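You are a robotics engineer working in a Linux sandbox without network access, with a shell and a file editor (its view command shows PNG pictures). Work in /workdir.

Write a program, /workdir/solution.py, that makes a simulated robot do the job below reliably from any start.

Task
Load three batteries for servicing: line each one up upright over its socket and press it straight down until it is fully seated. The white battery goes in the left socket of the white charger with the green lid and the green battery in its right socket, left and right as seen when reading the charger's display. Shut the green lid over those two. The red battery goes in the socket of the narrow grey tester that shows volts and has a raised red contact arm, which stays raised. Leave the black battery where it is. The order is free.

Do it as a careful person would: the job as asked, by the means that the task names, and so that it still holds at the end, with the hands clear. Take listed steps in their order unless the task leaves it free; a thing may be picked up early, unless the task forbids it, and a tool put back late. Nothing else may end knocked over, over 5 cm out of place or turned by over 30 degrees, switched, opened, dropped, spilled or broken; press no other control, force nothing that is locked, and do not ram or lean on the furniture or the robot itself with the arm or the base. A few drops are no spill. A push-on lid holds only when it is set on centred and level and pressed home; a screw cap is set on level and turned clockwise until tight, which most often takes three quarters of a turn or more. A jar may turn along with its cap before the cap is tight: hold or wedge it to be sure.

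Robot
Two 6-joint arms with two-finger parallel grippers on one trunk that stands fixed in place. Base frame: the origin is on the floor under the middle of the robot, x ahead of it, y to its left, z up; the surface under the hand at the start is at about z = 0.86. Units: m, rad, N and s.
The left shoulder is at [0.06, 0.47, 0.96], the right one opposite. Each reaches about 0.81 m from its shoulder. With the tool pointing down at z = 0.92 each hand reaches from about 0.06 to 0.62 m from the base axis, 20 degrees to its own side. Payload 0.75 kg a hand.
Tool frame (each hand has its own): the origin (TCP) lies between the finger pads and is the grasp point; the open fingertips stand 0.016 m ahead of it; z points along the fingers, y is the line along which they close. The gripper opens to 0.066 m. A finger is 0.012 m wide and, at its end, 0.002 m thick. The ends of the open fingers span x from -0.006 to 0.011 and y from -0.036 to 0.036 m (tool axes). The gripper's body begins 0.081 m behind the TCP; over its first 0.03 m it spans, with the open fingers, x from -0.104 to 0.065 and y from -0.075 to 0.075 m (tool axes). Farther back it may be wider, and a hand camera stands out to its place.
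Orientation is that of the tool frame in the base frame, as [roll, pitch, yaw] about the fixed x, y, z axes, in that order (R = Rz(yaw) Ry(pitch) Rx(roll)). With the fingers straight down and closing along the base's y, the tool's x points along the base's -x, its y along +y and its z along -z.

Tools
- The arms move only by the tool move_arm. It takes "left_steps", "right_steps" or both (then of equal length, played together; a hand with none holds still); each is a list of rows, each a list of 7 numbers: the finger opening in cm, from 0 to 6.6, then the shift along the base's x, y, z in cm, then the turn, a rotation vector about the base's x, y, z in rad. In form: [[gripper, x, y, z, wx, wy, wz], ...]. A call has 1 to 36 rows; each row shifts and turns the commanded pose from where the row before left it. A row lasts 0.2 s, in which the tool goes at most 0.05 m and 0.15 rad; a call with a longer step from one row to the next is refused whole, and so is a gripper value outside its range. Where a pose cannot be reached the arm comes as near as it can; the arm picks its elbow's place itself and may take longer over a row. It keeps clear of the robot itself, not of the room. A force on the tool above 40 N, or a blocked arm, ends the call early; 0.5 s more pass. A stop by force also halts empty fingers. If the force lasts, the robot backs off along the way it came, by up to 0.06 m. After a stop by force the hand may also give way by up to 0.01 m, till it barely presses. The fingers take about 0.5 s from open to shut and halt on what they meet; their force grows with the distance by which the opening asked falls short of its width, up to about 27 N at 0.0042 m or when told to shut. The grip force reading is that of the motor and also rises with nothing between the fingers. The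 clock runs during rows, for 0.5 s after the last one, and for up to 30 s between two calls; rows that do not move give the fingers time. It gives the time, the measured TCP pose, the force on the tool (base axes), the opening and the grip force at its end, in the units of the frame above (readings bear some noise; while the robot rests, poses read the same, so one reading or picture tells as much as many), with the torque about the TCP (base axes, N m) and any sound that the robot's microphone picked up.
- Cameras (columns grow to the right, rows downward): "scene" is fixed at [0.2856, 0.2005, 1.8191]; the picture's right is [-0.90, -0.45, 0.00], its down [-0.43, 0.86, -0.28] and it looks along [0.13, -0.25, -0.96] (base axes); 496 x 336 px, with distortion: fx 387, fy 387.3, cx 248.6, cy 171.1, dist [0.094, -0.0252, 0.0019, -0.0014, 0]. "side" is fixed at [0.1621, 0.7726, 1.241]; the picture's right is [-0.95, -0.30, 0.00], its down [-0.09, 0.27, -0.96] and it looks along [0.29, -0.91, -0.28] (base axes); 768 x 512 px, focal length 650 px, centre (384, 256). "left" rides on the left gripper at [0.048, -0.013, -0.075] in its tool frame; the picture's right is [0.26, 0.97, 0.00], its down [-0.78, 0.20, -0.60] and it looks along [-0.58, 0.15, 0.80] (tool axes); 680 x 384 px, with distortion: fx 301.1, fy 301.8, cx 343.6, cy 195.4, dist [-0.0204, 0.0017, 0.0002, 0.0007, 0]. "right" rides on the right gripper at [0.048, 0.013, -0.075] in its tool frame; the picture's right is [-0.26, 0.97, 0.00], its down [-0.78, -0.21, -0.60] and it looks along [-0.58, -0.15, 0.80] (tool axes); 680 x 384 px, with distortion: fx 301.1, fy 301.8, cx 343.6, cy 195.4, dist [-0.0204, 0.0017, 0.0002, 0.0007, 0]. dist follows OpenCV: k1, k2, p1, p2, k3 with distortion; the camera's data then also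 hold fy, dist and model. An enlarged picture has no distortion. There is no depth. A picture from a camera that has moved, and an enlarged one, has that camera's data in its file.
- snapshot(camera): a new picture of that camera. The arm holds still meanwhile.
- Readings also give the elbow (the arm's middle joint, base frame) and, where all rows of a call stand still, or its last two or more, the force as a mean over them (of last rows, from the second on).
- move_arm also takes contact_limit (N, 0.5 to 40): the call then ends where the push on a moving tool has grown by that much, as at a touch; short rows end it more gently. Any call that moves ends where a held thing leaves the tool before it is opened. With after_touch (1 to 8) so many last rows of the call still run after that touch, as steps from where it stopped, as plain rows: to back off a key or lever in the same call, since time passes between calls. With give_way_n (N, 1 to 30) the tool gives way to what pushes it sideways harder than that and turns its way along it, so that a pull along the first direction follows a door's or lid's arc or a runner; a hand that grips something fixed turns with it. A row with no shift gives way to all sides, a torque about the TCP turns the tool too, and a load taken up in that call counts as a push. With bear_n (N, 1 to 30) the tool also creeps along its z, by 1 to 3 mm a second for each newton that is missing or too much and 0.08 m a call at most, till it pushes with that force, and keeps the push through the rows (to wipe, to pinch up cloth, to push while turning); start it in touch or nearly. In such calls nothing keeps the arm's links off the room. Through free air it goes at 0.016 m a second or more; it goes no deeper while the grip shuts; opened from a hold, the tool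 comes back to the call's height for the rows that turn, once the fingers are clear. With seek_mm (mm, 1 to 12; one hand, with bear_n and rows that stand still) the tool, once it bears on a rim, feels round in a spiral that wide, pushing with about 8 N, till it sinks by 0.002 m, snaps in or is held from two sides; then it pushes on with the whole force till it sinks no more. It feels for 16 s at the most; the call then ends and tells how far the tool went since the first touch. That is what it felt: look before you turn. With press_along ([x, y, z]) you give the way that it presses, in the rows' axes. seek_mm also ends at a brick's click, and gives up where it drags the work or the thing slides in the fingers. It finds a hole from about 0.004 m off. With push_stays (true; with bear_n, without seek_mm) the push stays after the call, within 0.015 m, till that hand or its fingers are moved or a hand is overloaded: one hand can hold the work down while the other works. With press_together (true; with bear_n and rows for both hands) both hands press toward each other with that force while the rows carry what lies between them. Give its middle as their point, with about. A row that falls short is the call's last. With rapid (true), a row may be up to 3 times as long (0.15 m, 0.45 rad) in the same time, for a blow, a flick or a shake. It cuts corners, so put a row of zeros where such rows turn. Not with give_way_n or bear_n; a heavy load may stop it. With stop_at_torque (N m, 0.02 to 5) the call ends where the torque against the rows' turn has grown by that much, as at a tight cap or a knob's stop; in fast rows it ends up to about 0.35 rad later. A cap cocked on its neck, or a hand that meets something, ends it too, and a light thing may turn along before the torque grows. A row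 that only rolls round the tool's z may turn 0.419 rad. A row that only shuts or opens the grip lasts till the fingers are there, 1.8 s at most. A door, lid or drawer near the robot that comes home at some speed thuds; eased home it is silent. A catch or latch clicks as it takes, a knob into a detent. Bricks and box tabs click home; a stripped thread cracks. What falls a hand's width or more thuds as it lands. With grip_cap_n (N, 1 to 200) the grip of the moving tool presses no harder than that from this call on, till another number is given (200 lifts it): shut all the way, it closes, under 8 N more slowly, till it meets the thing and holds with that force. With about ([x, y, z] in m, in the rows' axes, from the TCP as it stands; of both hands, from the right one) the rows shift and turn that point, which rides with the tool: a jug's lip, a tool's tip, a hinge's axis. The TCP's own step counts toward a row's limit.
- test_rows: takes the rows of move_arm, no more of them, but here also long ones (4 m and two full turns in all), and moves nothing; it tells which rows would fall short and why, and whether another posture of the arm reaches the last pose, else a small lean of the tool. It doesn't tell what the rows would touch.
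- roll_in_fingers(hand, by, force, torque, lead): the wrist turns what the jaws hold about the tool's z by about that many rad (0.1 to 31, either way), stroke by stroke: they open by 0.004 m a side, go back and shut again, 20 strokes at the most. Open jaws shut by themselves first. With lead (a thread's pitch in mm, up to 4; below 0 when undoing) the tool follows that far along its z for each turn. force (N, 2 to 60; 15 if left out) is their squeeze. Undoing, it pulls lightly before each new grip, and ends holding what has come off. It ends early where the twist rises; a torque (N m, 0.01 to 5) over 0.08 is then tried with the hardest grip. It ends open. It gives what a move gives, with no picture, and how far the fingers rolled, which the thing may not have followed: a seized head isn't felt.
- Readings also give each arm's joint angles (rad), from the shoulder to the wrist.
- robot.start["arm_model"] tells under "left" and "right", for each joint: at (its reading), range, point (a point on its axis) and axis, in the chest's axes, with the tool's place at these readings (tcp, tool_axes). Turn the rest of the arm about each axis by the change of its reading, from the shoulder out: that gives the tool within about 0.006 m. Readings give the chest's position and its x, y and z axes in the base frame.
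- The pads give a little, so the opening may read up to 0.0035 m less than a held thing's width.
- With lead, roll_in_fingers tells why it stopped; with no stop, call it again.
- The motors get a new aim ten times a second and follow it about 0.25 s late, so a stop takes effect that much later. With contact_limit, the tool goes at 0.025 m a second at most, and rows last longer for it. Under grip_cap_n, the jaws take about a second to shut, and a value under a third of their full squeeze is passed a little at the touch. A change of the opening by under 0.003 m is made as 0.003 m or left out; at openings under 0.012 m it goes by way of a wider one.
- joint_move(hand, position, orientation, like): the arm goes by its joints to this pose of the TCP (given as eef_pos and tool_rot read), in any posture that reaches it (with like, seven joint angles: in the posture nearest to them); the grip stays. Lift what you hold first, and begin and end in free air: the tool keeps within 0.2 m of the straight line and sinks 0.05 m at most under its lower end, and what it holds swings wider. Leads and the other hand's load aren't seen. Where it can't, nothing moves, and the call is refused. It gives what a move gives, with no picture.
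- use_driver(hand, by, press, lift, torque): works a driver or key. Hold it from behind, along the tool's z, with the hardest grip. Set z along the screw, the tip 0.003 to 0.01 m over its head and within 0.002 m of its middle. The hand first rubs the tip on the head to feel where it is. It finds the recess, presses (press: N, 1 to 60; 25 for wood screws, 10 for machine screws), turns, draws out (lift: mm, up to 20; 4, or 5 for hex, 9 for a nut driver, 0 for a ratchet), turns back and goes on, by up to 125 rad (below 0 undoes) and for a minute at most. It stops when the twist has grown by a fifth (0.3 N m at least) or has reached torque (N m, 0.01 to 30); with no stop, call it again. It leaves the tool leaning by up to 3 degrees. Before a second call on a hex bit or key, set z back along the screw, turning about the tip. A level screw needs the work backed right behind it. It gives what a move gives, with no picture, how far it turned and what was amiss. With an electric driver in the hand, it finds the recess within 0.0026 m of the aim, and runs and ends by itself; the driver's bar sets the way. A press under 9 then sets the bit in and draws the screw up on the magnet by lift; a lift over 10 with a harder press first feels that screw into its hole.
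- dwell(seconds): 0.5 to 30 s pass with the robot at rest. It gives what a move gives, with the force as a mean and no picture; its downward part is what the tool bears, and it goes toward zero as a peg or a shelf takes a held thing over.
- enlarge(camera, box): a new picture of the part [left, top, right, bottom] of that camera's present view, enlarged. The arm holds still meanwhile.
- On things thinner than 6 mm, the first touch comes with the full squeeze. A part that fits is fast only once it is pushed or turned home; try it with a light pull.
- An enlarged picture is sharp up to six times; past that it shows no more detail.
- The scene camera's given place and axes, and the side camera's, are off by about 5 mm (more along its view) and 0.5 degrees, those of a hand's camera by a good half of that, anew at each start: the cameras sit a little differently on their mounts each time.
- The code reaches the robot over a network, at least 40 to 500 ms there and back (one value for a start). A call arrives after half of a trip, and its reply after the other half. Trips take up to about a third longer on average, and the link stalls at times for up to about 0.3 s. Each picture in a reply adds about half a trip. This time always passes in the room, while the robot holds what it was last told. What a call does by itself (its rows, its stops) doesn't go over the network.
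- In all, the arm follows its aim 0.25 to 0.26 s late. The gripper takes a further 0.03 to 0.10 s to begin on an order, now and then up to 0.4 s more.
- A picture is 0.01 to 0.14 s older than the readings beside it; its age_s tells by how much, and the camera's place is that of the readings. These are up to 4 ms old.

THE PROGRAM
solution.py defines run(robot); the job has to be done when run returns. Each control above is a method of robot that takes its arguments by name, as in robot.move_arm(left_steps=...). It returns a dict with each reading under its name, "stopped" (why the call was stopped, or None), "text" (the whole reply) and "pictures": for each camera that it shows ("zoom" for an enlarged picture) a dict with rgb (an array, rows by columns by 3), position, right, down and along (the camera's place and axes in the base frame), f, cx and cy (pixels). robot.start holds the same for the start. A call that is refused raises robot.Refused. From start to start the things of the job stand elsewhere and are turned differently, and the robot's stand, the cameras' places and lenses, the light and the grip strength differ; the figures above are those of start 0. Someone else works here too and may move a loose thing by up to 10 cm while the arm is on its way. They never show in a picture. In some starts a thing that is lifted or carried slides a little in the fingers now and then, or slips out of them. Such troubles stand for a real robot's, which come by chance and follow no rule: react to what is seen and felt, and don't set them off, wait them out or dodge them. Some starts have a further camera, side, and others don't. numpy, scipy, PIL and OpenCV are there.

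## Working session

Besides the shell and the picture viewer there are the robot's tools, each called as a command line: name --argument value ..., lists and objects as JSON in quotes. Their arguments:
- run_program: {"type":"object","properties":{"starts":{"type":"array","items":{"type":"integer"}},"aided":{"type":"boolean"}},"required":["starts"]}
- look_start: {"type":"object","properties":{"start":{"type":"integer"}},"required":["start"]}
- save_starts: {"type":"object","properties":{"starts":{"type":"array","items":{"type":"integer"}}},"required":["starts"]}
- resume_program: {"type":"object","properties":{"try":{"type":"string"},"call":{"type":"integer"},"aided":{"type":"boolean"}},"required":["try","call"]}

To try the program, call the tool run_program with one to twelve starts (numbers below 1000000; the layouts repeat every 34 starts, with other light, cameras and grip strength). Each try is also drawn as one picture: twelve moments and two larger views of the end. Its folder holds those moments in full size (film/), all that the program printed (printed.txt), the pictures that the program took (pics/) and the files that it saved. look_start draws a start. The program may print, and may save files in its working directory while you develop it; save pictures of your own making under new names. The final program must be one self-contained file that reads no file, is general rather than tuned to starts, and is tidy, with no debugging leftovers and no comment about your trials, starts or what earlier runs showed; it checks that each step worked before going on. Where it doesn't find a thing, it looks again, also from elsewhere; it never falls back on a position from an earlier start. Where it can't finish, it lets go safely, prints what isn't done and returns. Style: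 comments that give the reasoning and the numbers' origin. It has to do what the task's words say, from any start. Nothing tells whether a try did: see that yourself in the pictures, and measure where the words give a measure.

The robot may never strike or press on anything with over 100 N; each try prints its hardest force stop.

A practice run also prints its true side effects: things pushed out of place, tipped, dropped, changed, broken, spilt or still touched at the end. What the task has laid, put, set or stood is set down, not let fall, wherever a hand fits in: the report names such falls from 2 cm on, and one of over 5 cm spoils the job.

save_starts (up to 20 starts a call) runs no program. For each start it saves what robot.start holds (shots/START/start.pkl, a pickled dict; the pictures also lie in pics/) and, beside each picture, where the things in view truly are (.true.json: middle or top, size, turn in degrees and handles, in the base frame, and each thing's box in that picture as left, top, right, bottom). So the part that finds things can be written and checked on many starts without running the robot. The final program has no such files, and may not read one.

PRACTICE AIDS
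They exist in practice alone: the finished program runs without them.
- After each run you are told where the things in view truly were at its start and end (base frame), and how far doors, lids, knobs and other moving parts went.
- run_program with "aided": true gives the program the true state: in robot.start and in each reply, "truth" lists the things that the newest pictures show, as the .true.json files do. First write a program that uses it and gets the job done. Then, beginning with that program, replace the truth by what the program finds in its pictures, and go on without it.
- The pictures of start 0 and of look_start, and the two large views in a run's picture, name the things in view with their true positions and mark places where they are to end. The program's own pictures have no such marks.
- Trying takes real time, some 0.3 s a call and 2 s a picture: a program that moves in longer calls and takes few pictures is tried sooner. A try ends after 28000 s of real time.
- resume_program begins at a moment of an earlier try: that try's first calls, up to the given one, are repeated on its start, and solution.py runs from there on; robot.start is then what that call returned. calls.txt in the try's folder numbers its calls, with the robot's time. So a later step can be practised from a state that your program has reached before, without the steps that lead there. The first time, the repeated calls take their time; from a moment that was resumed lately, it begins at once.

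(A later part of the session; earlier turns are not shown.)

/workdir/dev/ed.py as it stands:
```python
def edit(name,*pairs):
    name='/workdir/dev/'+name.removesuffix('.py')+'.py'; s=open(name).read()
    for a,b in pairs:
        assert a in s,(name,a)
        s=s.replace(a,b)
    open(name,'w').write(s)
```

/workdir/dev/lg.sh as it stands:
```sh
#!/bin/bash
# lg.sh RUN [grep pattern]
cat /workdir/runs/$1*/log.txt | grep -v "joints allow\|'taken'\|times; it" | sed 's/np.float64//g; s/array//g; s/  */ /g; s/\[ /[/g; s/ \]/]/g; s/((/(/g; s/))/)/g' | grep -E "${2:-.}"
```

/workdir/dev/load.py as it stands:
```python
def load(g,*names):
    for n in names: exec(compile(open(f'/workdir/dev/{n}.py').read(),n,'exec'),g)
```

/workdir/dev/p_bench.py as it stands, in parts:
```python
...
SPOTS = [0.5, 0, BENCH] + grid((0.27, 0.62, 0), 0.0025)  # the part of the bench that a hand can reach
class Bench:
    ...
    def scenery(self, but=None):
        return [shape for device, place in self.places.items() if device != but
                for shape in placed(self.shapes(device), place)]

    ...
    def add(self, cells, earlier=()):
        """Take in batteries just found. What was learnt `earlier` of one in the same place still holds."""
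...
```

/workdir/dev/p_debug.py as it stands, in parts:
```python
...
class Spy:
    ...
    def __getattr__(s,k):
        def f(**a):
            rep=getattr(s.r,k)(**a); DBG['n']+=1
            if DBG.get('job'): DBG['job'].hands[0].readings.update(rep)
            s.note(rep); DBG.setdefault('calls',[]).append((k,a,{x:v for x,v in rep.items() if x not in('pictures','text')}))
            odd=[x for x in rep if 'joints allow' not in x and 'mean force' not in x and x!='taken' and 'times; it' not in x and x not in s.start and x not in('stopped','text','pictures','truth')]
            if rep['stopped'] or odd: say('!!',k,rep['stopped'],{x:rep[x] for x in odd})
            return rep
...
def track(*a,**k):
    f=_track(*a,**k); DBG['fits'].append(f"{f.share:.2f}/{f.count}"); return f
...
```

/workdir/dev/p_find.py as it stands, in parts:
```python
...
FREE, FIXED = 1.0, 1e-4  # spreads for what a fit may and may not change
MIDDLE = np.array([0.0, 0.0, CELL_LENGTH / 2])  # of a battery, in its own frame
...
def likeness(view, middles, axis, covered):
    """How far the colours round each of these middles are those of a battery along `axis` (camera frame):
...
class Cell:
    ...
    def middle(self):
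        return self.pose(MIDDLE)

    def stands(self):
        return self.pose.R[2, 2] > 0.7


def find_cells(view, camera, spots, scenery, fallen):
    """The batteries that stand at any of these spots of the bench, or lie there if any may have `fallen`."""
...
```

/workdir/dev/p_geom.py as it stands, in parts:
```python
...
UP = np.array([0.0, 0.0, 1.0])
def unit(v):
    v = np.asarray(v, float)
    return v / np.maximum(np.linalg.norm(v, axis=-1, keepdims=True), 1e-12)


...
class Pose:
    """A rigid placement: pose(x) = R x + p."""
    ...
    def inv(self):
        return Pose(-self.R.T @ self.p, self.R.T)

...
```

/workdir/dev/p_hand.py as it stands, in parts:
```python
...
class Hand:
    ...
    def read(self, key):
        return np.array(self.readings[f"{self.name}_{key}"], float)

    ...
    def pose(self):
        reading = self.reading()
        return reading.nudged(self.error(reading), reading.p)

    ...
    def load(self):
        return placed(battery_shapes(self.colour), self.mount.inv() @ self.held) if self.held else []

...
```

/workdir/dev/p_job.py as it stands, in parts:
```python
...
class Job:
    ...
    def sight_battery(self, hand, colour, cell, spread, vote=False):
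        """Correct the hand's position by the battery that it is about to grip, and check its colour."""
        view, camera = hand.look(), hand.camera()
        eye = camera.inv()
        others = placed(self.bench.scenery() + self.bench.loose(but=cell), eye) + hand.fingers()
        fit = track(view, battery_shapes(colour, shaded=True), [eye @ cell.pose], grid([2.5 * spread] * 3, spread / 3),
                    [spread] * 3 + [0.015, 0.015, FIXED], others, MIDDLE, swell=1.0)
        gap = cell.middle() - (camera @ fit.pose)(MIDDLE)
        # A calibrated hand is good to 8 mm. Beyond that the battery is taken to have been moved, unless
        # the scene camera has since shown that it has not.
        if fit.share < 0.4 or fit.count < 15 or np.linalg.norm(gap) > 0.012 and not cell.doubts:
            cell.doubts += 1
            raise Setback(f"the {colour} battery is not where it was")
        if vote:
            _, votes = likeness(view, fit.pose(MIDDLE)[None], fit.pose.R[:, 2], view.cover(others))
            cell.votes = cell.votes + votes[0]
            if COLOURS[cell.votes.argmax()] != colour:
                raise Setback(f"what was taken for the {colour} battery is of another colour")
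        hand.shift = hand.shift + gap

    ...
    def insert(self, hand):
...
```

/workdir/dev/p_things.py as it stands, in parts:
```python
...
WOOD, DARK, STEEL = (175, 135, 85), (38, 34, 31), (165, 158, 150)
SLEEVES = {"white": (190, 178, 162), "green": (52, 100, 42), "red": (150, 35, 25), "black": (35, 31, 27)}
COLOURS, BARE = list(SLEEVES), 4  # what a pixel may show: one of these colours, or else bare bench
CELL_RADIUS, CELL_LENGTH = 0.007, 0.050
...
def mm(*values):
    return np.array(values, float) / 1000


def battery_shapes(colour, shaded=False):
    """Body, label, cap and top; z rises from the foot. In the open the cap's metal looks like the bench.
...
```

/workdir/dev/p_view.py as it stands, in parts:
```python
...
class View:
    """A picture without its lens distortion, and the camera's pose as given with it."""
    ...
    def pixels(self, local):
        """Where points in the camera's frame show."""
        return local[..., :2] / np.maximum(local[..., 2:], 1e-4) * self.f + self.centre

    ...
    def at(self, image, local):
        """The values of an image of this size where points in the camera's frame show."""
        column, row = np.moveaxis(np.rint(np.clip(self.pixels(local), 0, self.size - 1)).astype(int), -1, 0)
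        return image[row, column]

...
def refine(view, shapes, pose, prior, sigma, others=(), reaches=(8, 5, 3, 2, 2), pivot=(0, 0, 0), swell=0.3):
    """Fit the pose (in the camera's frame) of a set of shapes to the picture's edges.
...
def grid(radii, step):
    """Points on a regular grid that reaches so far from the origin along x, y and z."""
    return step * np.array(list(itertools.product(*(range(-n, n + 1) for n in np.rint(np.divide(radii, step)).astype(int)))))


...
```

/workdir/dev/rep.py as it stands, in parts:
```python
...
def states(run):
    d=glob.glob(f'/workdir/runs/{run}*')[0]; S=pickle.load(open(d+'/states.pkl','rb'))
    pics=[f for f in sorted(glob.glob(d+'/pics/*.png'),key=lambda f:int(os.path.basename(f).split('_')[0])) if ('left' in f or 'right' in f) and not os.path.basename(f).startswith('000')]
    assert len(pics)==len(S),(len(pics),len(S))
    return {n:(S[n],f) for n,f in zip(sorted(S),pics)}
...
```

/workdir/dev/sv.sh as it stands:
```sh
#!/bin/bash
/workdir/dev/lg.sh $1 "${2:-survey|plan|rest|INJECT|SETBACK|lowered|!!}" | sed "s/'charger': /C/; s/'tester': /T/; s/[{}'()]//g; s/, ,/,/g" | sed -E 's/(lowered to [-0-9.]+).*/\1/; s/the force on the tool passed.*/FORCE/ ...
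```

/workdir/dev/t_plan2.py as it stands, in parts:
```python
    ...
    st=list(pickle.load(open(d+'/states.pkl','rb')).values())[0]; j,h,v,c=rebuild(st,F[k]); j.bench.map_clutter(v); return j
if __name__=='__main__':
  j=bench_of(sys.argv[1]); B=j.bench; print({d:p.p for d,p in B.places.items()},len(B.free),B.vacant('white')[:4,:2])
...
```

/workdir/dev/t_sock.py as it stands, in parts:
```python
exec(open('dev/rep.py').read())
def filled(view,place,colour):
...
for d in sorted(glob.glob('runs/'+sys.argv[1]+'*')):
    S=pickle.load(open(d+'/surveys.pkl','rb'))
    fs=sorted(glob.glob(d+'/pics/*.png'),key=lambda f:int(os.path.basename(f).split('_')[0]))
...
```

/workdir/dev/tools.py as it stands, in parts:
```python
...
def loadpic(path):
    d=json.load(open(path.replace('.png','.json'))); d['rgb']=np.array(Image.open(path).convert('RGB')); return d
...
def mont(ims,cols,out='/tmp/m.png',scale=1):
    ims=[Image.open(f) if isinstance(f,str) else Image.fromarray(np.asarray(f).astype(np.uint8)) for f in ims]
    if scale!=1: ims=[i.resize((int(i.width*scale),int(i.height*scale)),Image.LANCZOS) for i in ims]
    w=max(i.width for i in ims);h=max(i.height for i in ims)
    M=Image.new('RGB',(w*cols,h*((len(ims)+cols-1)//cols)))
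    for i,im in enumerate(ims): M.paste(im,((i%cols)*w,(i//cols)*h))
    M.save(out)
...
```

View /workdir/runs/018_start39/film.png

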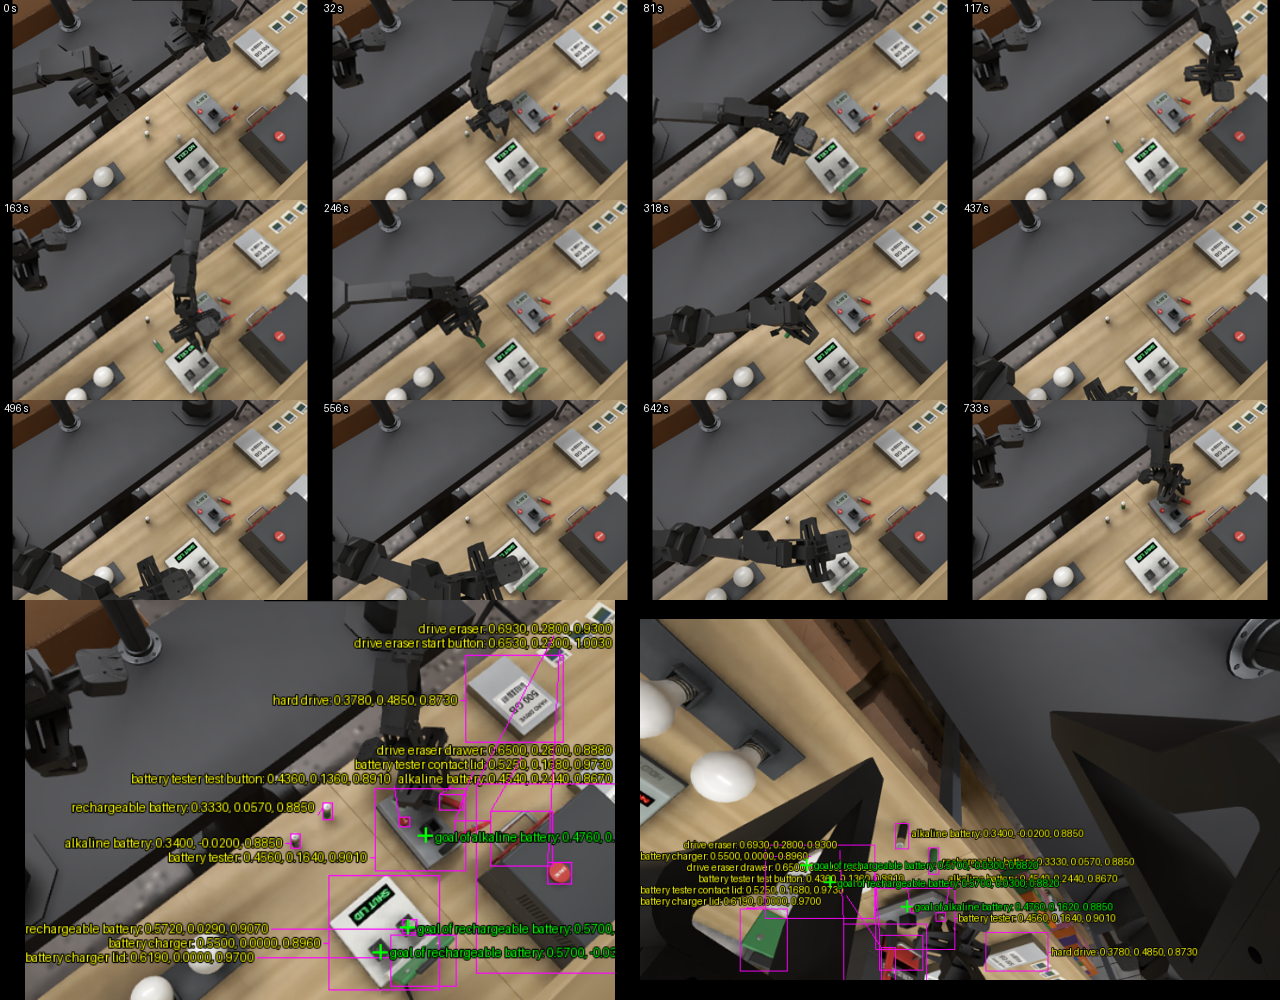

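```bash
cd /workdir; cat > dev/jj.py <<'E'
import sys,glob,pickle,numpy as np
np.set_printoptions(precision=2,suppress=True,linewidth=200)
d=glob.glob('/workdir/runs/'+sys.argv[1]+'*')[0]; C=pickle.load(open(d+'/calls.pkl','rb')); h=sys.argv[2]
from scipy.spatial.transform import Rotation as R
for n in range(int(sys.argv[3]),int(sys.argv[4])):
    k,a,r=C[n-1]
    if k=='move_arm' and h+'_steps' in a:
        z=R.from_euler('xyz',r[h+'_tool_rot']).as_matrix()[:,2]
        print(n,len(a[h+'_steps']),np.round(np.array(r[h+'_eef_pos'])*1000),'z',z,'q',np.array(r[h+'_joint angles']),np.round(r[h+'_contact_force']))
E
python3 dev/jj.py 018_start39 right 135 166; python3 -c "
import pickle;s=pickle.load(open('/workdir/shots/0/start.pkl','rb'));print([j['range'] for j in s['arm_model']['right']['joints']] if 'joints' in s['arm_model']['right'] else s['arm_model']['right'])"
```

```text
135 9 [ 396.  -75. 1064.] z [ 0.38  0.13 -0.92] q [ 0.96  0.33  0.    1.17 -0.25  1.31  0.44] [-10. -15.  -6.]
137 25 [385. -38. 956.] z [ 0.51 -0.08 -0.86] q [ 1.11  0.54  0.    1.23 -0.54  1.24 -1.91] [10. 21.  0.]
138 3 [381. -38. 960.] z [ 0.54 -0.04 -0.84] q [ 1.12  0.5   0.    1.29 -0.58  1.18 -1.87] [10. 20.  1.]
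140 8 [393. -38. 931.] z [ 0.56  0.   -0.83] q [ 1.1   0.52  0.    1.38 -0.62  1.03 -1.82] [1. 3. 6.]
141 4 [395. -41. 906.] z [ 0.54 -0.04 -0.84] q [ 1.09  0.57  0.    1.36 -0.62  1.04 -1.82] [ -8. -16.  -1.]
143 5 [405. -40. 884.] z [ 0.54 -0.03 -0.84] q [ 1.07  0.62  0.    1.36 -0.62  1.   -1.8 ] [-2. -4.  5.]
145 4 [405. -40. 883.] z [ 0.54 -0.03 -0.84] q [ 1.07  0.62  0.    1.36 -0.63  1.   -1.8 ] [ -6. -10.   2.]
146 8 [405. -41. 910.] z [ 0.53 -0.07 -0.85] q [ 1.07  0.6   0.    1.29 -0.59  1.1  -1.88] [ 1.  2. -8.]
147 4 [406. -39. 934.] z [ 0.54 -0.05 -0.84] q [ 1.07  0.56  0.    1.28 -0.59  1.12 -1.88] [ 4.  8. -5.]
149 4 [408. -38. 976.] z [ 0.55 -0.05 -0.84] q [ 1.07  0.54  0.    1.18 -0.56  1.22 -1.94] [-1. -2. -8.]
150 36 [409. -22. 994.] z [ 0.29 -0.17 -0.94] q [ 1.03  0.97  0.    0.26 -0.36  1.89 -1.67] [-0. -3.  3.]
151 36 [406. -23. 990.] z [ 0.25 -0.17 -0.95] q [ 1.02  0.97  0.    0.27 -0.33  1.9  -1.59] [-2. -2.  2.]
152 36 [402. -22. 975.] z [ 0.17 -0.15 -0.97] q [ 1.    0.99  0.    0.26 -0.24  1.92 -1.42] [-5. -6. -2.]
153 36 [402. -23. 979.] z [ 0.14 -0.13 -0.98] q [ 0.99  1.    0.    0.23 -0.21  1.94 -1.36] [-4. -5.  1.]
154 36 [403. -10. 962.] z [ 0.02  0.01 -1.  ] q [ 0.94  1.09  0.    0.08 -0.01  1.95 -0.9 ] [4. 4. 2.]
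155 3 [402. -11. 953.] z [ 0.   -0.02 -1.  ] q [ 0.94  1.07  0.    0.16 -0.01  1.92 -0.9 ] [-3. -3. -9.]
156 4 [402. -11. 961.] z [ 0.01 -0.   -1.  ] q [ 0.94  1.05  0.    0.17 -0.01  1.92 -0.9 ] [ 2.  3. -2.]
157 3 [401. -12. 960.] z [ 0.01 -0.01 -1.  ] q [ 0.94  1.05  0.    0.17 -0.01  1.93 -0.89] [-1. -2. -8.]
158 3 [400. -13. 967.] z [ 0.01 -0.   -1.  ] q [ 0.94  1.04  0.    0.17 -0.01  1.93 -0.89] [-2. -1. -9.]
159 3 [400. -13. 977.] z [ 0.02  0.01 -1.  ] q [ 0.94  1.02  0.    0.17 -0.01  1.93 -0.88] [ 2.  1. -3.]
160 2 [399. -13. 973.] z [ 0.01  0.   -1.  ] q [ 0.94  1.03  0.    0.17 -0.01  1.94 -0.88] [-2. -3. -7.]
161 13 [399. -14. 972.] z [ 0.01 -0.   -1.  ] q [ 0.94  1.03  0.    0.18 -0.01  1.93 -0.88] [-1. -1. -8.]
{'at': [1.04301, 0.20106, 0.0, 1.12678, -0.00035, 1.82631, 1.04109], 'range': [[-3.05433, 3.05433], [-1.81514, 1.22173], [0.0, 0.0], [0.03491, 3.10669], [-3.05433, 3.05433], [-1.8326, 2.19911], [-3.05433, 3.05433]], 'point': [[0.06, -0.47, -0.048], [0.06, -0.47, 0.0], [0.06, -0.47, 0.0], [0.1195, -0.3678, 0.2821], [0.2173, -0.2001, 0.3302], [0.2662, -0.1163, 0.3543], [0.2655, -0.1174, 0.2495]], 'axis': [[0.0, 0.0, 1.0], [-0.864, 0.5036, 0.0], [0.0, 0.0, 0.0], [-0.864, 0.5036, 0.0], [0.4888, 0.8386, 0.2406], [-0.8639, 0.5036, -0.0003], [-0.006, -0.0109, -0.9999]], 'slides': [False, False, False, False, False, False, False], 'tcp': [0.265, -0.1185, 0.1545], 'tool_axes': [[-1.0, -0.001, 0.0053], [-0.0011, 0.9999, -0.0109], [-0.0053, -0.0109, -0.9999]]}
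```

```bash
cd /workdir; dev/sv.sh 018_start39 | tail -9; dev/lg.sh 018_start39 | tail -8 | cut -c1-200; echo; dev/sv.sh 018_start425; 
```

```text
[540] !! move_arm None stops so far: 6, the hardest at 40 N
[542] !! move_arm None stops so far: 6, the hardest at 40 N
[543] !! move_arm None stops so far: 6, the hardest at 40 N
[545] !! move_arm None stops so far: 6, the hardest at 40 N
[546] !! move_arm None stops so far: 6, the hardest at 40 N
[547] !! move_arm None stops so far: 6, the hardest at 40 N
[548] !! move_arm None stops so far: 6, the hardest at 40 N
[549] !! move_arm None stops so far: 6, the hardest at 40 N
[550] !! move_arm stopped in row 3 left hand: FORCE
[544] battery red 0.72/85 [0.3 -0.3 -0.4] pad-axis [-49.5 -22.2 32.3]
[545] !! move_arm None {'stops so far': '6, the hardest at 40 N'}
[546] !! move_arm None {'stops so far': '6, the hardest at 40 N'}
[547] !! move_arm None {'stops so far': '6, the hardest at 40 N'}
[548] !! move_arm None {'stops so far': '6, the hardest at 40 N'}
[549] !! move_arm None {'stops so far': '6, the hardest at 40 N'}
[550] !! move_arm stopped in row 3 (left hand): the force on the tool passed its limit at 44 N (the readings are from after the stop); the commanded pose is now the measured one {'stops so far': '7, t
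[550] end

[7] survey C[544.6, -101.3], 0.2, T[444.7, 69.], 0.0 lid 100 [] white: [411. , -25.1], 0.46, green: [371.8, -144.8], 0.85, red: [415.9, 226.6], 0.77, black: [333.8, -121.7], 0.72,  4
[7] plan white right lean 35 heading 42 
[23] INJECT drop white [458.9 -47.9 940.4]
[35] survey C[544.7, -101.4], 0.2, T[444.7, 69.1], 0.1 lid 100 [] white: [447.4, 12.8], 0.59, LYING, green: [371.9, -144.8], 0.88, red: [416. , 226.6], 0.8, black: [333.9, -121.7], 0.82,  5
[35] plan green right lean 25 heading 126 
[51] INJECT drop green [478.2 -142.1 937.]
[52] !! move_arm None heard: thud
[61] survey C[544.7, -101.3], 0.2, T[444.7, 69.1], 0.0 lid 100 [] white: [447.4, 12.8], 0.61, LYING, green: [461.2, -136.4], 0.93, LYING, red: [416.1, 226.7], 0.83, black: [333.8, -121.6], 0.76,  5
[61] plan red left lean 15 heading -24 
[76] INJECT drop red [414.9 182.1 927.4]
[86] survey C[544.7, -101.3], 0.2, T[444.7, 69.1], 0.1 lid 100 [] white: [447.5, 13.], 0.6, LYING, green: [461.2, -136.4], 0.94, LYING, red: [423.9, 180.6], 0.72, LYING, black: [333.7, -121.7], 0.8,  6
[86] plan white right lean -50 heading 33 LYING
[109] survey C[544.7, -101.3], 0.2, T[444.7, 69.1], 0.1 lid 100 [] white: [418.9, 0.4], 0.52, LYING, green: [461.2, -136.3], 0.94, LYING, red: [423.9, 180.6], 0.73, LYING, black: [333.7, -121.7], 0.84,  5
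[109] plan green right lean -80 heading 63 LYING
[124] rest green [361.7 -42.5 867.] axis [-86.6 50. 0.] hd -30
[147] lowered to -0.4
[154] !! move_arm None right hand out of reach, approached as far as the arm can: row 2 row 2: the arm is stretched; short by 0.013 m and 0.0 rad
[159] survey C[544.7, -101.3], 0.2, T[444.5, 69.], 0.2 lid 100 [] white: [453.2, 12.1], 0.5, LYING, green: [365.7, -41.], 0.85, LYING, red: [423.9, 180.6], 0.75, LYING, black: [488.1, -33.5], 0.25,  5
[159] plan red left lean 100 heading -26 LYING
[174] rest red [365.9 263.5 867.] axis [96.6 25.9 0.] hd 15
[190] lowered to 1.3
[197] !! move_arm None right hand out of reach, approached as far as the arm can: row 1 row 1: the arm is stretched; short by 0.013 m and 0.0 rad
[204] survey C[544.7, -101.3], 0.2, T[444.5, 69.], 0.1 lid 100 [] white: [453.2, 12.3], 0.64, LYING, green: [365.7, -41.2], 0.86, LYING, red: [365.6, 263.4], 0.56, LYING, black: [333.8, -121.7], 0.79,  5
[204] plan white right lean -50 heading 20 LYING
[230] survey C[544.7, -101.3], 0.2, T[444.7, 69.2], 0.2 lid 100 [] white: [487.8, -33.6], 0.02, green: [365.7, -41.1], 0.86, LYING, red: [400.3, 272.5], 0.55, LYING, black: [333.8, -121.6], 0.8,  5
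[230] plan green right lean 50 heading 150 LYING
[234] !! move_arm None right hand out of reach, approached as far as the arm can: row 14 row 14: joint 5 at its end 1 is at the shoulder; short by 0.011 m and 0.122 rad
[275] lowered to -0.4
[295] survey C[544.6, -101.5], 0.2, T[444.7, 69.2], 0.2 lid 100 [green] red: [400.3, 272.5], 0.57, LYING, black: [333.7, -121.7], 0.8,  2
[295] plan red left lean -50 heading 15 LYING
[323] survey C[544.6, -101.5], 0.2, T[444.7, 69.2], 0.2 lid 100 [green] red: [365.6, 263.4], 0.55, LYING, black: [333.9, -121.7], 0.8,  2
[331] plan white left lean 120 heading 7 LYING
[340] !! move_arm stopped in row 2 left hand: FORCE
[341] !! move_arm None stops so far: 1, the hardest at 40 N
[342] !! move_arm None left hand out of reach, approached as far as the arm can: row 1 row 1: the arm is stretched; short by 0.008 m and 0.0 rad, stops so far: 1, the hardest at 40 N
[355] survey C[544.8, -101.5], 0.1, T[455. , 76.7], 2.6 lid 100 [green] red: [365.6, 263.4], 0.58, LYING 1
[355] plan red left lean 50 heading 15 LYING
[356] !! move_arm None stops so far: 1, the hardest at 40 N
[358] !! move_arm None stops so far: 1, the hardest at 40 N
[359] !! move_arm None stops so far: 1, the hardest at 40 N
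[361] !! move_arm None stops so far: 1, the hardest at 40 N
[362] !! move_arm None stops so far: 1, the hardest at 40 N
[364] !! move_arm None stops so far: 1, the hardest at 40 N
[366] !! move_arm None stops so far: 1, the hardest at 40 N
[367] !! move_arm None stops so far: 1, the hardest at 40 N
[369] !! move_arm None stops so far: 1, the hardest at 40 N
[370] !! move_arm None stops so far: 1, the hardest at 40 N
[371] !! move_arm None stops so far: 1, the hardest at 40 N
[373] !! move_arm None stops so far: 1, the hardest at 40 N
[374] !! move_arm None stops so far: 1, the hardest at 40 N
[376] !! move_arm None stops so far: 1, the hardest at 40 N
[377] !! move_arm None stops so far: 1, the hardest at 40 N
[378] !! move_arm None stops so far: 1, the hardest at 40 N
[380] !! move_arm None stops so far: 1, the hardest at 40 N
[381] !! move_arm None stops so far: 1, the hardest at 40 N
[382] !! move_arm None stops so far: 1, the hardest at 40 N
[383] !! move_arm None stops so far: 1, the hardest at 40 N
[384] !! move_arm None stops so far: 1, the hardest at 40 N
[385] !! move_arm None stops so far: 1, the hardest at 40 N
[386] !! move_arm None stops so far: 1, the hardest at 40 N
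[387] !! move_arm None stops so far: 1, the hardest at 40 N
[388] !! move_arm None stops so far: 1, the hardest at 40 N
[389] !! move_arm None stops so far: 1, the hardest at 40 N
[390] !! move_arm None stops so far: 1, the hardest at 40 N
[391] !! move_arm None stops so far: 1, the hardest at 40 N
[392] !! move_arm None stops so far: 1, the hardest at 40 N
[393] !! move_arm None stops so far: 1, the hardest at 40 N
[394] !! move_arm None stops so far: 1, the hardest at 40 N
[395] !! move_arm None stops so far: 1, the hardest at 40 N
[396] !! move_arm None stops so far: 1, the hardest at 40 N
[396] lowered to -0.4
[398] !! move_arm None stops so far: 1, the hardest at 40 N
[399] !! move_arm None stops so far: 1, the hardest at 40 N
[400] !! move_arm None stops so far: 1, the hardest at 40 N
[401] !! move_arm None stops so far: 1, the hardest at 40 N
[402] !! move_arm None stops so far: 1, the hardest at 40 N
[411] survey C[544.6, -101.5], 0.2, T[455.3, 76.6], 2.5 lid 100 [green, red] white: [470.6, 14.3], 0.62, LYING, black: [333.8, -121.6], 0.73,  3
[411] plan white left lean 60 heading -179 LYING
[412] !! move_arm None stops so far: 1, the hardest at 40 N
[413] !! move_arm None stops so far: 1, the hardest at 40 N
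[415] !! move_arm None stops so far: 1, the hardest at 40 N
[417] !! move_arm None stops so far: 1, the hardest at 40 N
[418] !! move_arm None stops so far: 1, the hardest at 40 N
[419] !! move_arm None stops so far: 1, the hardest at 40 N
[420] !! move_arm None stops so far: 1, the hardest at 40 N
[421] !! move_arm None stops so far: 1, the hardest at 40 N
[422] !! move_arm stopped in row 3 left hand: FORCE
[423] !! move_arm None stops so far: 2, the hardest at 40 N
[424] !! move_arm None stops so far: 2, the hardest at 40 N
[425] !! move_arm None stops so far: 2, the hardest at 40 N
[430] survey C[544.6, -101.5], 0.2, T[455.4, 77.3], 2.2 lid 100 [green, red] white: [470.6, 14.3], 0.64, LYING, black: [333.9, -121.7], 0.79,  2
[430] plan white left lean 60 heading -179 LYING
[431] !! move_arm None stops so far: 2, the hardest at 40 N
[433] !! move_arm None left hand out of reach, approached as far as the arm can: row 11 row 11: the arm is stretched; short by 0.004 m and 0.105 rad, stops so far: 2, the hardest at 40 N
[434] !! move_arm None stops so far: 2, the hardest at 40 N
[435] !! move_arm None stops so far: 2, the hardest at 40 N
[436] !! move_arm None stops so far: 2, the hardest at 40 N
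[438] !! move_arm None stops so far: 2, the hardest at 40 N
[439] !! move_arm None stops so far: 2, the hardest at 40 N
[441] !! move_arm None stops so far: 2, the hardest at 40 N
[442] !! move_arm None stops so far: 2, the hardest at 40 N
[443] !! move_arm None stops so far: 2, the hardest at 40 N
[444] !! move_arm None stops so far: 2, the hardest at 40 N
[445] !! move_arm stopped in row 3 left hand: FORCE
[446] !! move_arm None stops so far: 3, the hardest at 40 N
[447] !! move_arm None stops so far: 3, the hardest at 40 N
[448] !! move_arm None stops so far: 3, the hardest at 40 N
[453] survey C[544.6, -101.5], 0.2, T[477.3, 87.6], -18.0 lid 100 [green, red] white: [434.1, 13.5], 0.63, LYING, black: [333.8, -121.7], 0.83,  3
[458] survey C[544.6, -101.5], 0.2, T[477.2, 87.6], -17.9 lid 100 [green, red] white: [470.6, 14.3], 0.64, LYING, black: [333.9, -121.7], 0.81,  2
```

```bash
cd /workdir; sed -i "s/odd=\[x for x in rep if 'joints allow' not in x/odd=[x for x in rep if 'stops so far' not in x and 'joints allow' not in x/" dev/p_debug.py; sed -i "s/grep -v \"joints allow/grep -v \"None {'stops so far': '[^']*'}\\\\|joints allow/" dev/lg.sh; cat dev/lg.sh; cat > dev/lying.py <<'E'
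exec(open('dev/rep.py').read())
def surveys(run):
    for d in sorted(glob.glob('/workdir/runs/'+run+'*')):
        S=pickle.load(open(d+'/surveys.pkl','rb'))
        fs=sorted(glob.glob(d+'/pics/*.png'),key=lambda f:int(os.path.basename(f).split('_')[0]))
        groups=[]
        for f in fs:
            if os.path.basename(f).startswith('000'): continue
            if 'scene' in f: groups.append([f])
            elif 'zoom' in f: groups[-1].append(f)
        assert len(groups)==len(S),(d,len(groups),len(S))
        for n,g in zip(sorted(S),groups): yield d,n,S[n],g
def samples(runs):
    out=[];seen=set()
    for run in runs:
        for d,n,s,g in surveys(run):
            for t in s['truth']:
                if t['name'].endswith('battery') and t.get('tilt',0)>45:
                    c=np.array(t['centre']); key=(d,tuple(np.round(c*300)))
                    if key in seen or c[2]>.9: continue
                    for f in g[1:]:
                        p=json.load(open(f.replace('.png','.json'))); R=np.array([p['right'],p['down'],p['along']]); l=R@(c-p['position']); px=l[:2]/l[2]*p['f']+[p['cx'],p['cy']]
                        if 60<px[0]<436 and 60<px[1]<270: out.append((f,px,t,s)); seen.add(key); break
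    return out
if __name__=='__main__':
    S=samples(['017','018']); print(len(S),S[0][2])
    mont([np.array(Image.open(f).convert('RGB'))[int(p[1])-60:int(p[1])+60,int(p[0])-60:int(p[0])+60] for f,p,t,s in S],6,scale=1.8)
E
python3 dev/lying.py
```

```text
#!/bin/bash
# lg.sh RUN [grep pattern]
cat /workdir/runs/$1*/log.txt | grep -v "None {'stops so far': '[^']*'}\|joints allow\|'taken'\|times; it" | sed 's/np.float64//g; s/array//g; s/  */ /g; s/\[ /[/g; s/ \]/]/g; s/((/(/g; s/))/)/g' | grep -E "${2:-.}"
16 {'name': 'rechargeable battery', 'centre': [0.328, -0.151, 0.867], 'size': [0.014, 0.013, 0.05], 'yaw': -91.0, 'tilt': 90, 'foot_top_z': [0.858, 0.875]}
```

View /tmp/m.png

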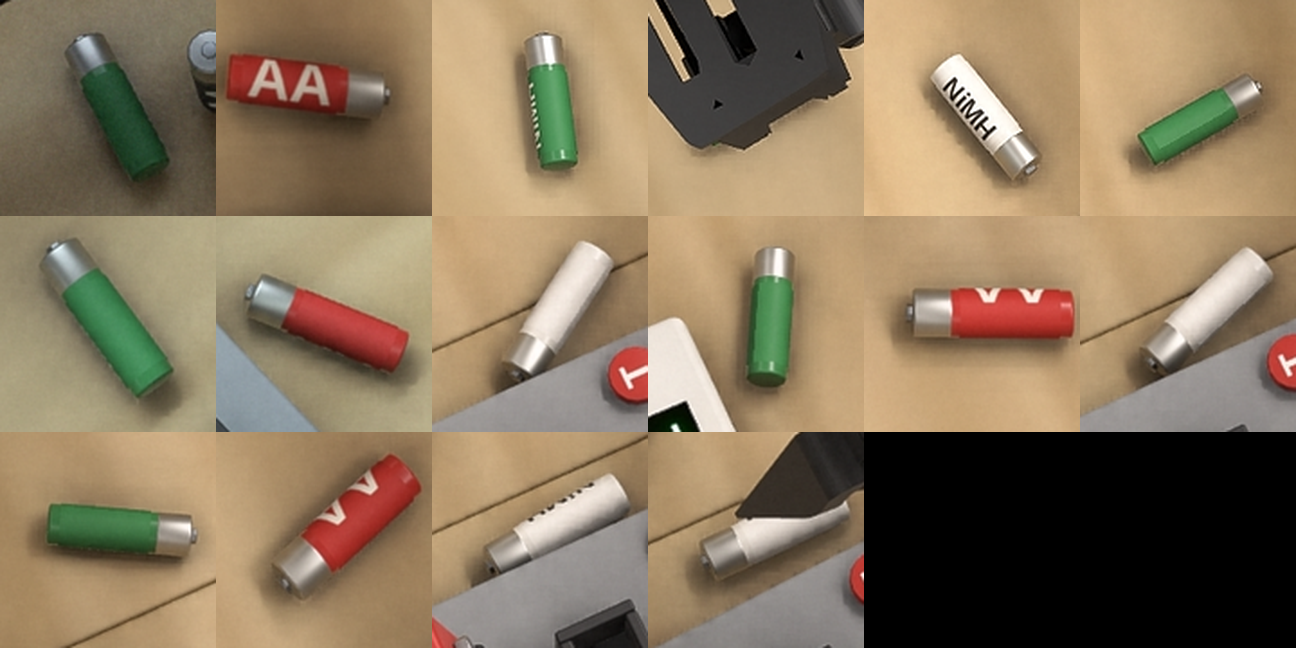

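```bash
cd /workdir; cp dev/p_find.py /tmp/p_find.bak; python3 - <<'E'
import sys; sys.path.insert(0,'dev')
from ed import edit
edit('p_things',('''def battery_shapes(colour, shaded=False):
    """Body, label, cap and top; z rises from the foot. In the open the cap's metal looks like the bench.
    In the hand's shadow the cap and a white sleeve may be lighter or darker than what is behind them."""
    sleeve = None if shaded and colour == "white" else SLEEVES[colour]
    cap, top = (None, None) if shaded else (WOOD, STEEL)
''','''def battery_shapes(colour, shaded=False, lying=False):
    """Body, label, cap and top; z rises from the foot. The cap mirrors the bench or, lying, the ceiling.
    In the hand's shadow the cap and a white sleeve may be lighter or darker than what is behind them."""
    sleeve = None if shaded and colour == "white" else SLEEVES[colour]
    cap, top = (None, None) if shaded else (None if lying else WOOD, STEEL)
'''))
edit('p_find',('''class Cell:
''','''def capped(view, pose):
    """How surely a lying battery has its cap at the end where this pose (camera frame) has it (0 to 1).
    The cap is grey, and darker than a white sleeve."""
    side = unit(np.cross(pose.R[:, 2], pose.p))
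    front = np.cross(side, pose.R[:, 2]) * -1
    ring = CELL_RADIUS * np.array([np.cos(a) * front + np.sin(a) * side for a in np.linspace(-0.9, 0.9, 9)])
    foot, cap = (pose(np.outer(heights, UP))[:, None] + ring for heights in mm((2, 4, 6, 8), (39, 41, 43, 45)))
    grey = [np.mean(view.at(view.labels, end) == COLOURS.index("white")) for end in (foot, cap)]
    light = [np.median(view.at(view.rgb, end)) for end in (foot, cap)]
    return grey[1] if grey[0] < grey[1] - 0.3 or light[0] > light[1] else 0.0


class Cell:
'''),
('''        sigma = (0.01, 0.01, 0.004, 0.01, 0.01, FIXED) if stands else (0.004, 0.01, 0.01, 0.3, 0.01, FIXED)
        fit = refine(view, battery_shapes(COLOURS[votes.argmax()]), pose, pose, sigma, others, (5, 3, 2, 2), MIDDLE)
        score, votes = likeness(view, fit.pose(MIDDLE)[None], fit.pose.R[:, 2], covered)
''','''        shapes = battery_shapes(COLOURS[votes.argmax()], lying=not stands)
        if stands:
            fit = refine(view, shapes, pose, pose, (0.01, 0.01, 0.004, 0.01, 0.01, FIXED), others, (5, 3, 2, 2), MIDDLE)
        else:
            fit = track(view, shapes, [pose], grid((0, 0.002, 0.016), 0.001) @ pose.R.T,
                        (0.004, 0.01, 0.02, 0.3, 0.01, FIXED), others, MIDDLE)
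        score, votes = likeness(view, fit.pose(MIDDLE)[None], fit.pose.R[:, 2], covered)
        score *= 1 if stands else np.sqrt(capped(view, fit.pose))
'''))
E
cat > dev/t_ly.py <<'E'
__name__='x'
exec(open('dev/lying.py').read())
ims=[]
for f,px,t,s in samples(sys.argv[1:]):
    v=View(loadpic(f)); b=Bench(None); b.places={d:Pose(*p) for d,p in s['places'].items()}; b.lid=s['lid']; b.seated=s['seated']
    t0=time.time(); cells=find_cells(v,v.given,SPOTS,b.scenery(),True); dt=time.time()-t0
    im=v.rgb.astype(np.uint8).copy(); out=[]
    for c in cells:
        a,e=v.pixels(v.given.inv()(c.pose(np.outer([0,.05],UP))))
        cv2.arrowedLine(im,tuple(a.astype(int).tolist()),tuple(e.astype(int).tolist()),(0,0,255),1,cv2.LINE_AA)
        out.append(f"{COLOURS[c.votes.argmax()]}{'' if c.stands() else '-L'} {c.quality:.2f} {np.round((c.middle()-t['centre'])*1000)}")
    print(f[14:],f'{dt:.1f}s',' | '.join(out))
    ims.append(im[int(px[1])-60:int(px[1])+60,int(px[0])-60:int(px[0])+60])
mont(ims,8,scale=1.35)
E
python3 dev/t_ly.py 017 018
```

```text
017_start320/pics/060_zoom.png 2.4s black 0.77 [12. 34. 18.] | green-L 0.90 [-0.  3.  0.]
017_start961/pics/082_zoom.png 2.1s red-L 0.49 [ 4. -7. -0.]
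018_start109/pics/089_zoom.png 2.6s black 0.75 [-152.  120.   18.] | green-L 0.70 [-5. -2.  0.]
018_start109/pics/254_zoom.png 1.8s black 0.77 [-69.  75.  18.]
018_start214/pics/051_zoom.png 1.6s white-L 0.62 [-4.  6.  0.]
018_start214/pics/110_zoom.png 3.2s black 0.80 [-76.  65.  18.] | white-L 0.59 [  0. 142.   0.] | green-L 0.76 [-4.  5. -0.]
018_start39/pics/093_zoom.png 2.3s green-L 0.79 [-4.  1. -1.] | black 0.79 [-93.  28.  18.] | white 0.56 [40. 74. 18.]
018_start39/pics/092_zoom.png 2.3s red-L 0.78 [-1.  0. -0.]
018_start425/pics/036_zoom.png 2.1s white-L 0.40 [-6. -1. -0.]
018_start425/pics/075_zoom.png 2.3s black 0.78 [-122.   35.   18.] | green-L 0.81 [-6. -1.  0.]
018_start425/pics/104_zoom.png 3.1s red-L 0.70 [-6. -1.  0.]
018_start425/pics/127_zoom.png 2.0s white-L 0.49 [-6. -1. -1.]
018_start425/pics/186_zoom.png 2.6s green-L 0.77 [-6. -1.  1.] | black 0.31 [138.  -7.  18.] | white-L 0.39 [93. 36. -0.]
018_start425/pics/233_zoom.png 1.9s red-L 0.51 [-6. -0. -0.]
018_start425/pics/253_zoom.png 1.7s 
018_start425/pics/386_zoom.png 2.2s white-L 0.26 [-5. -1. -0.]
```

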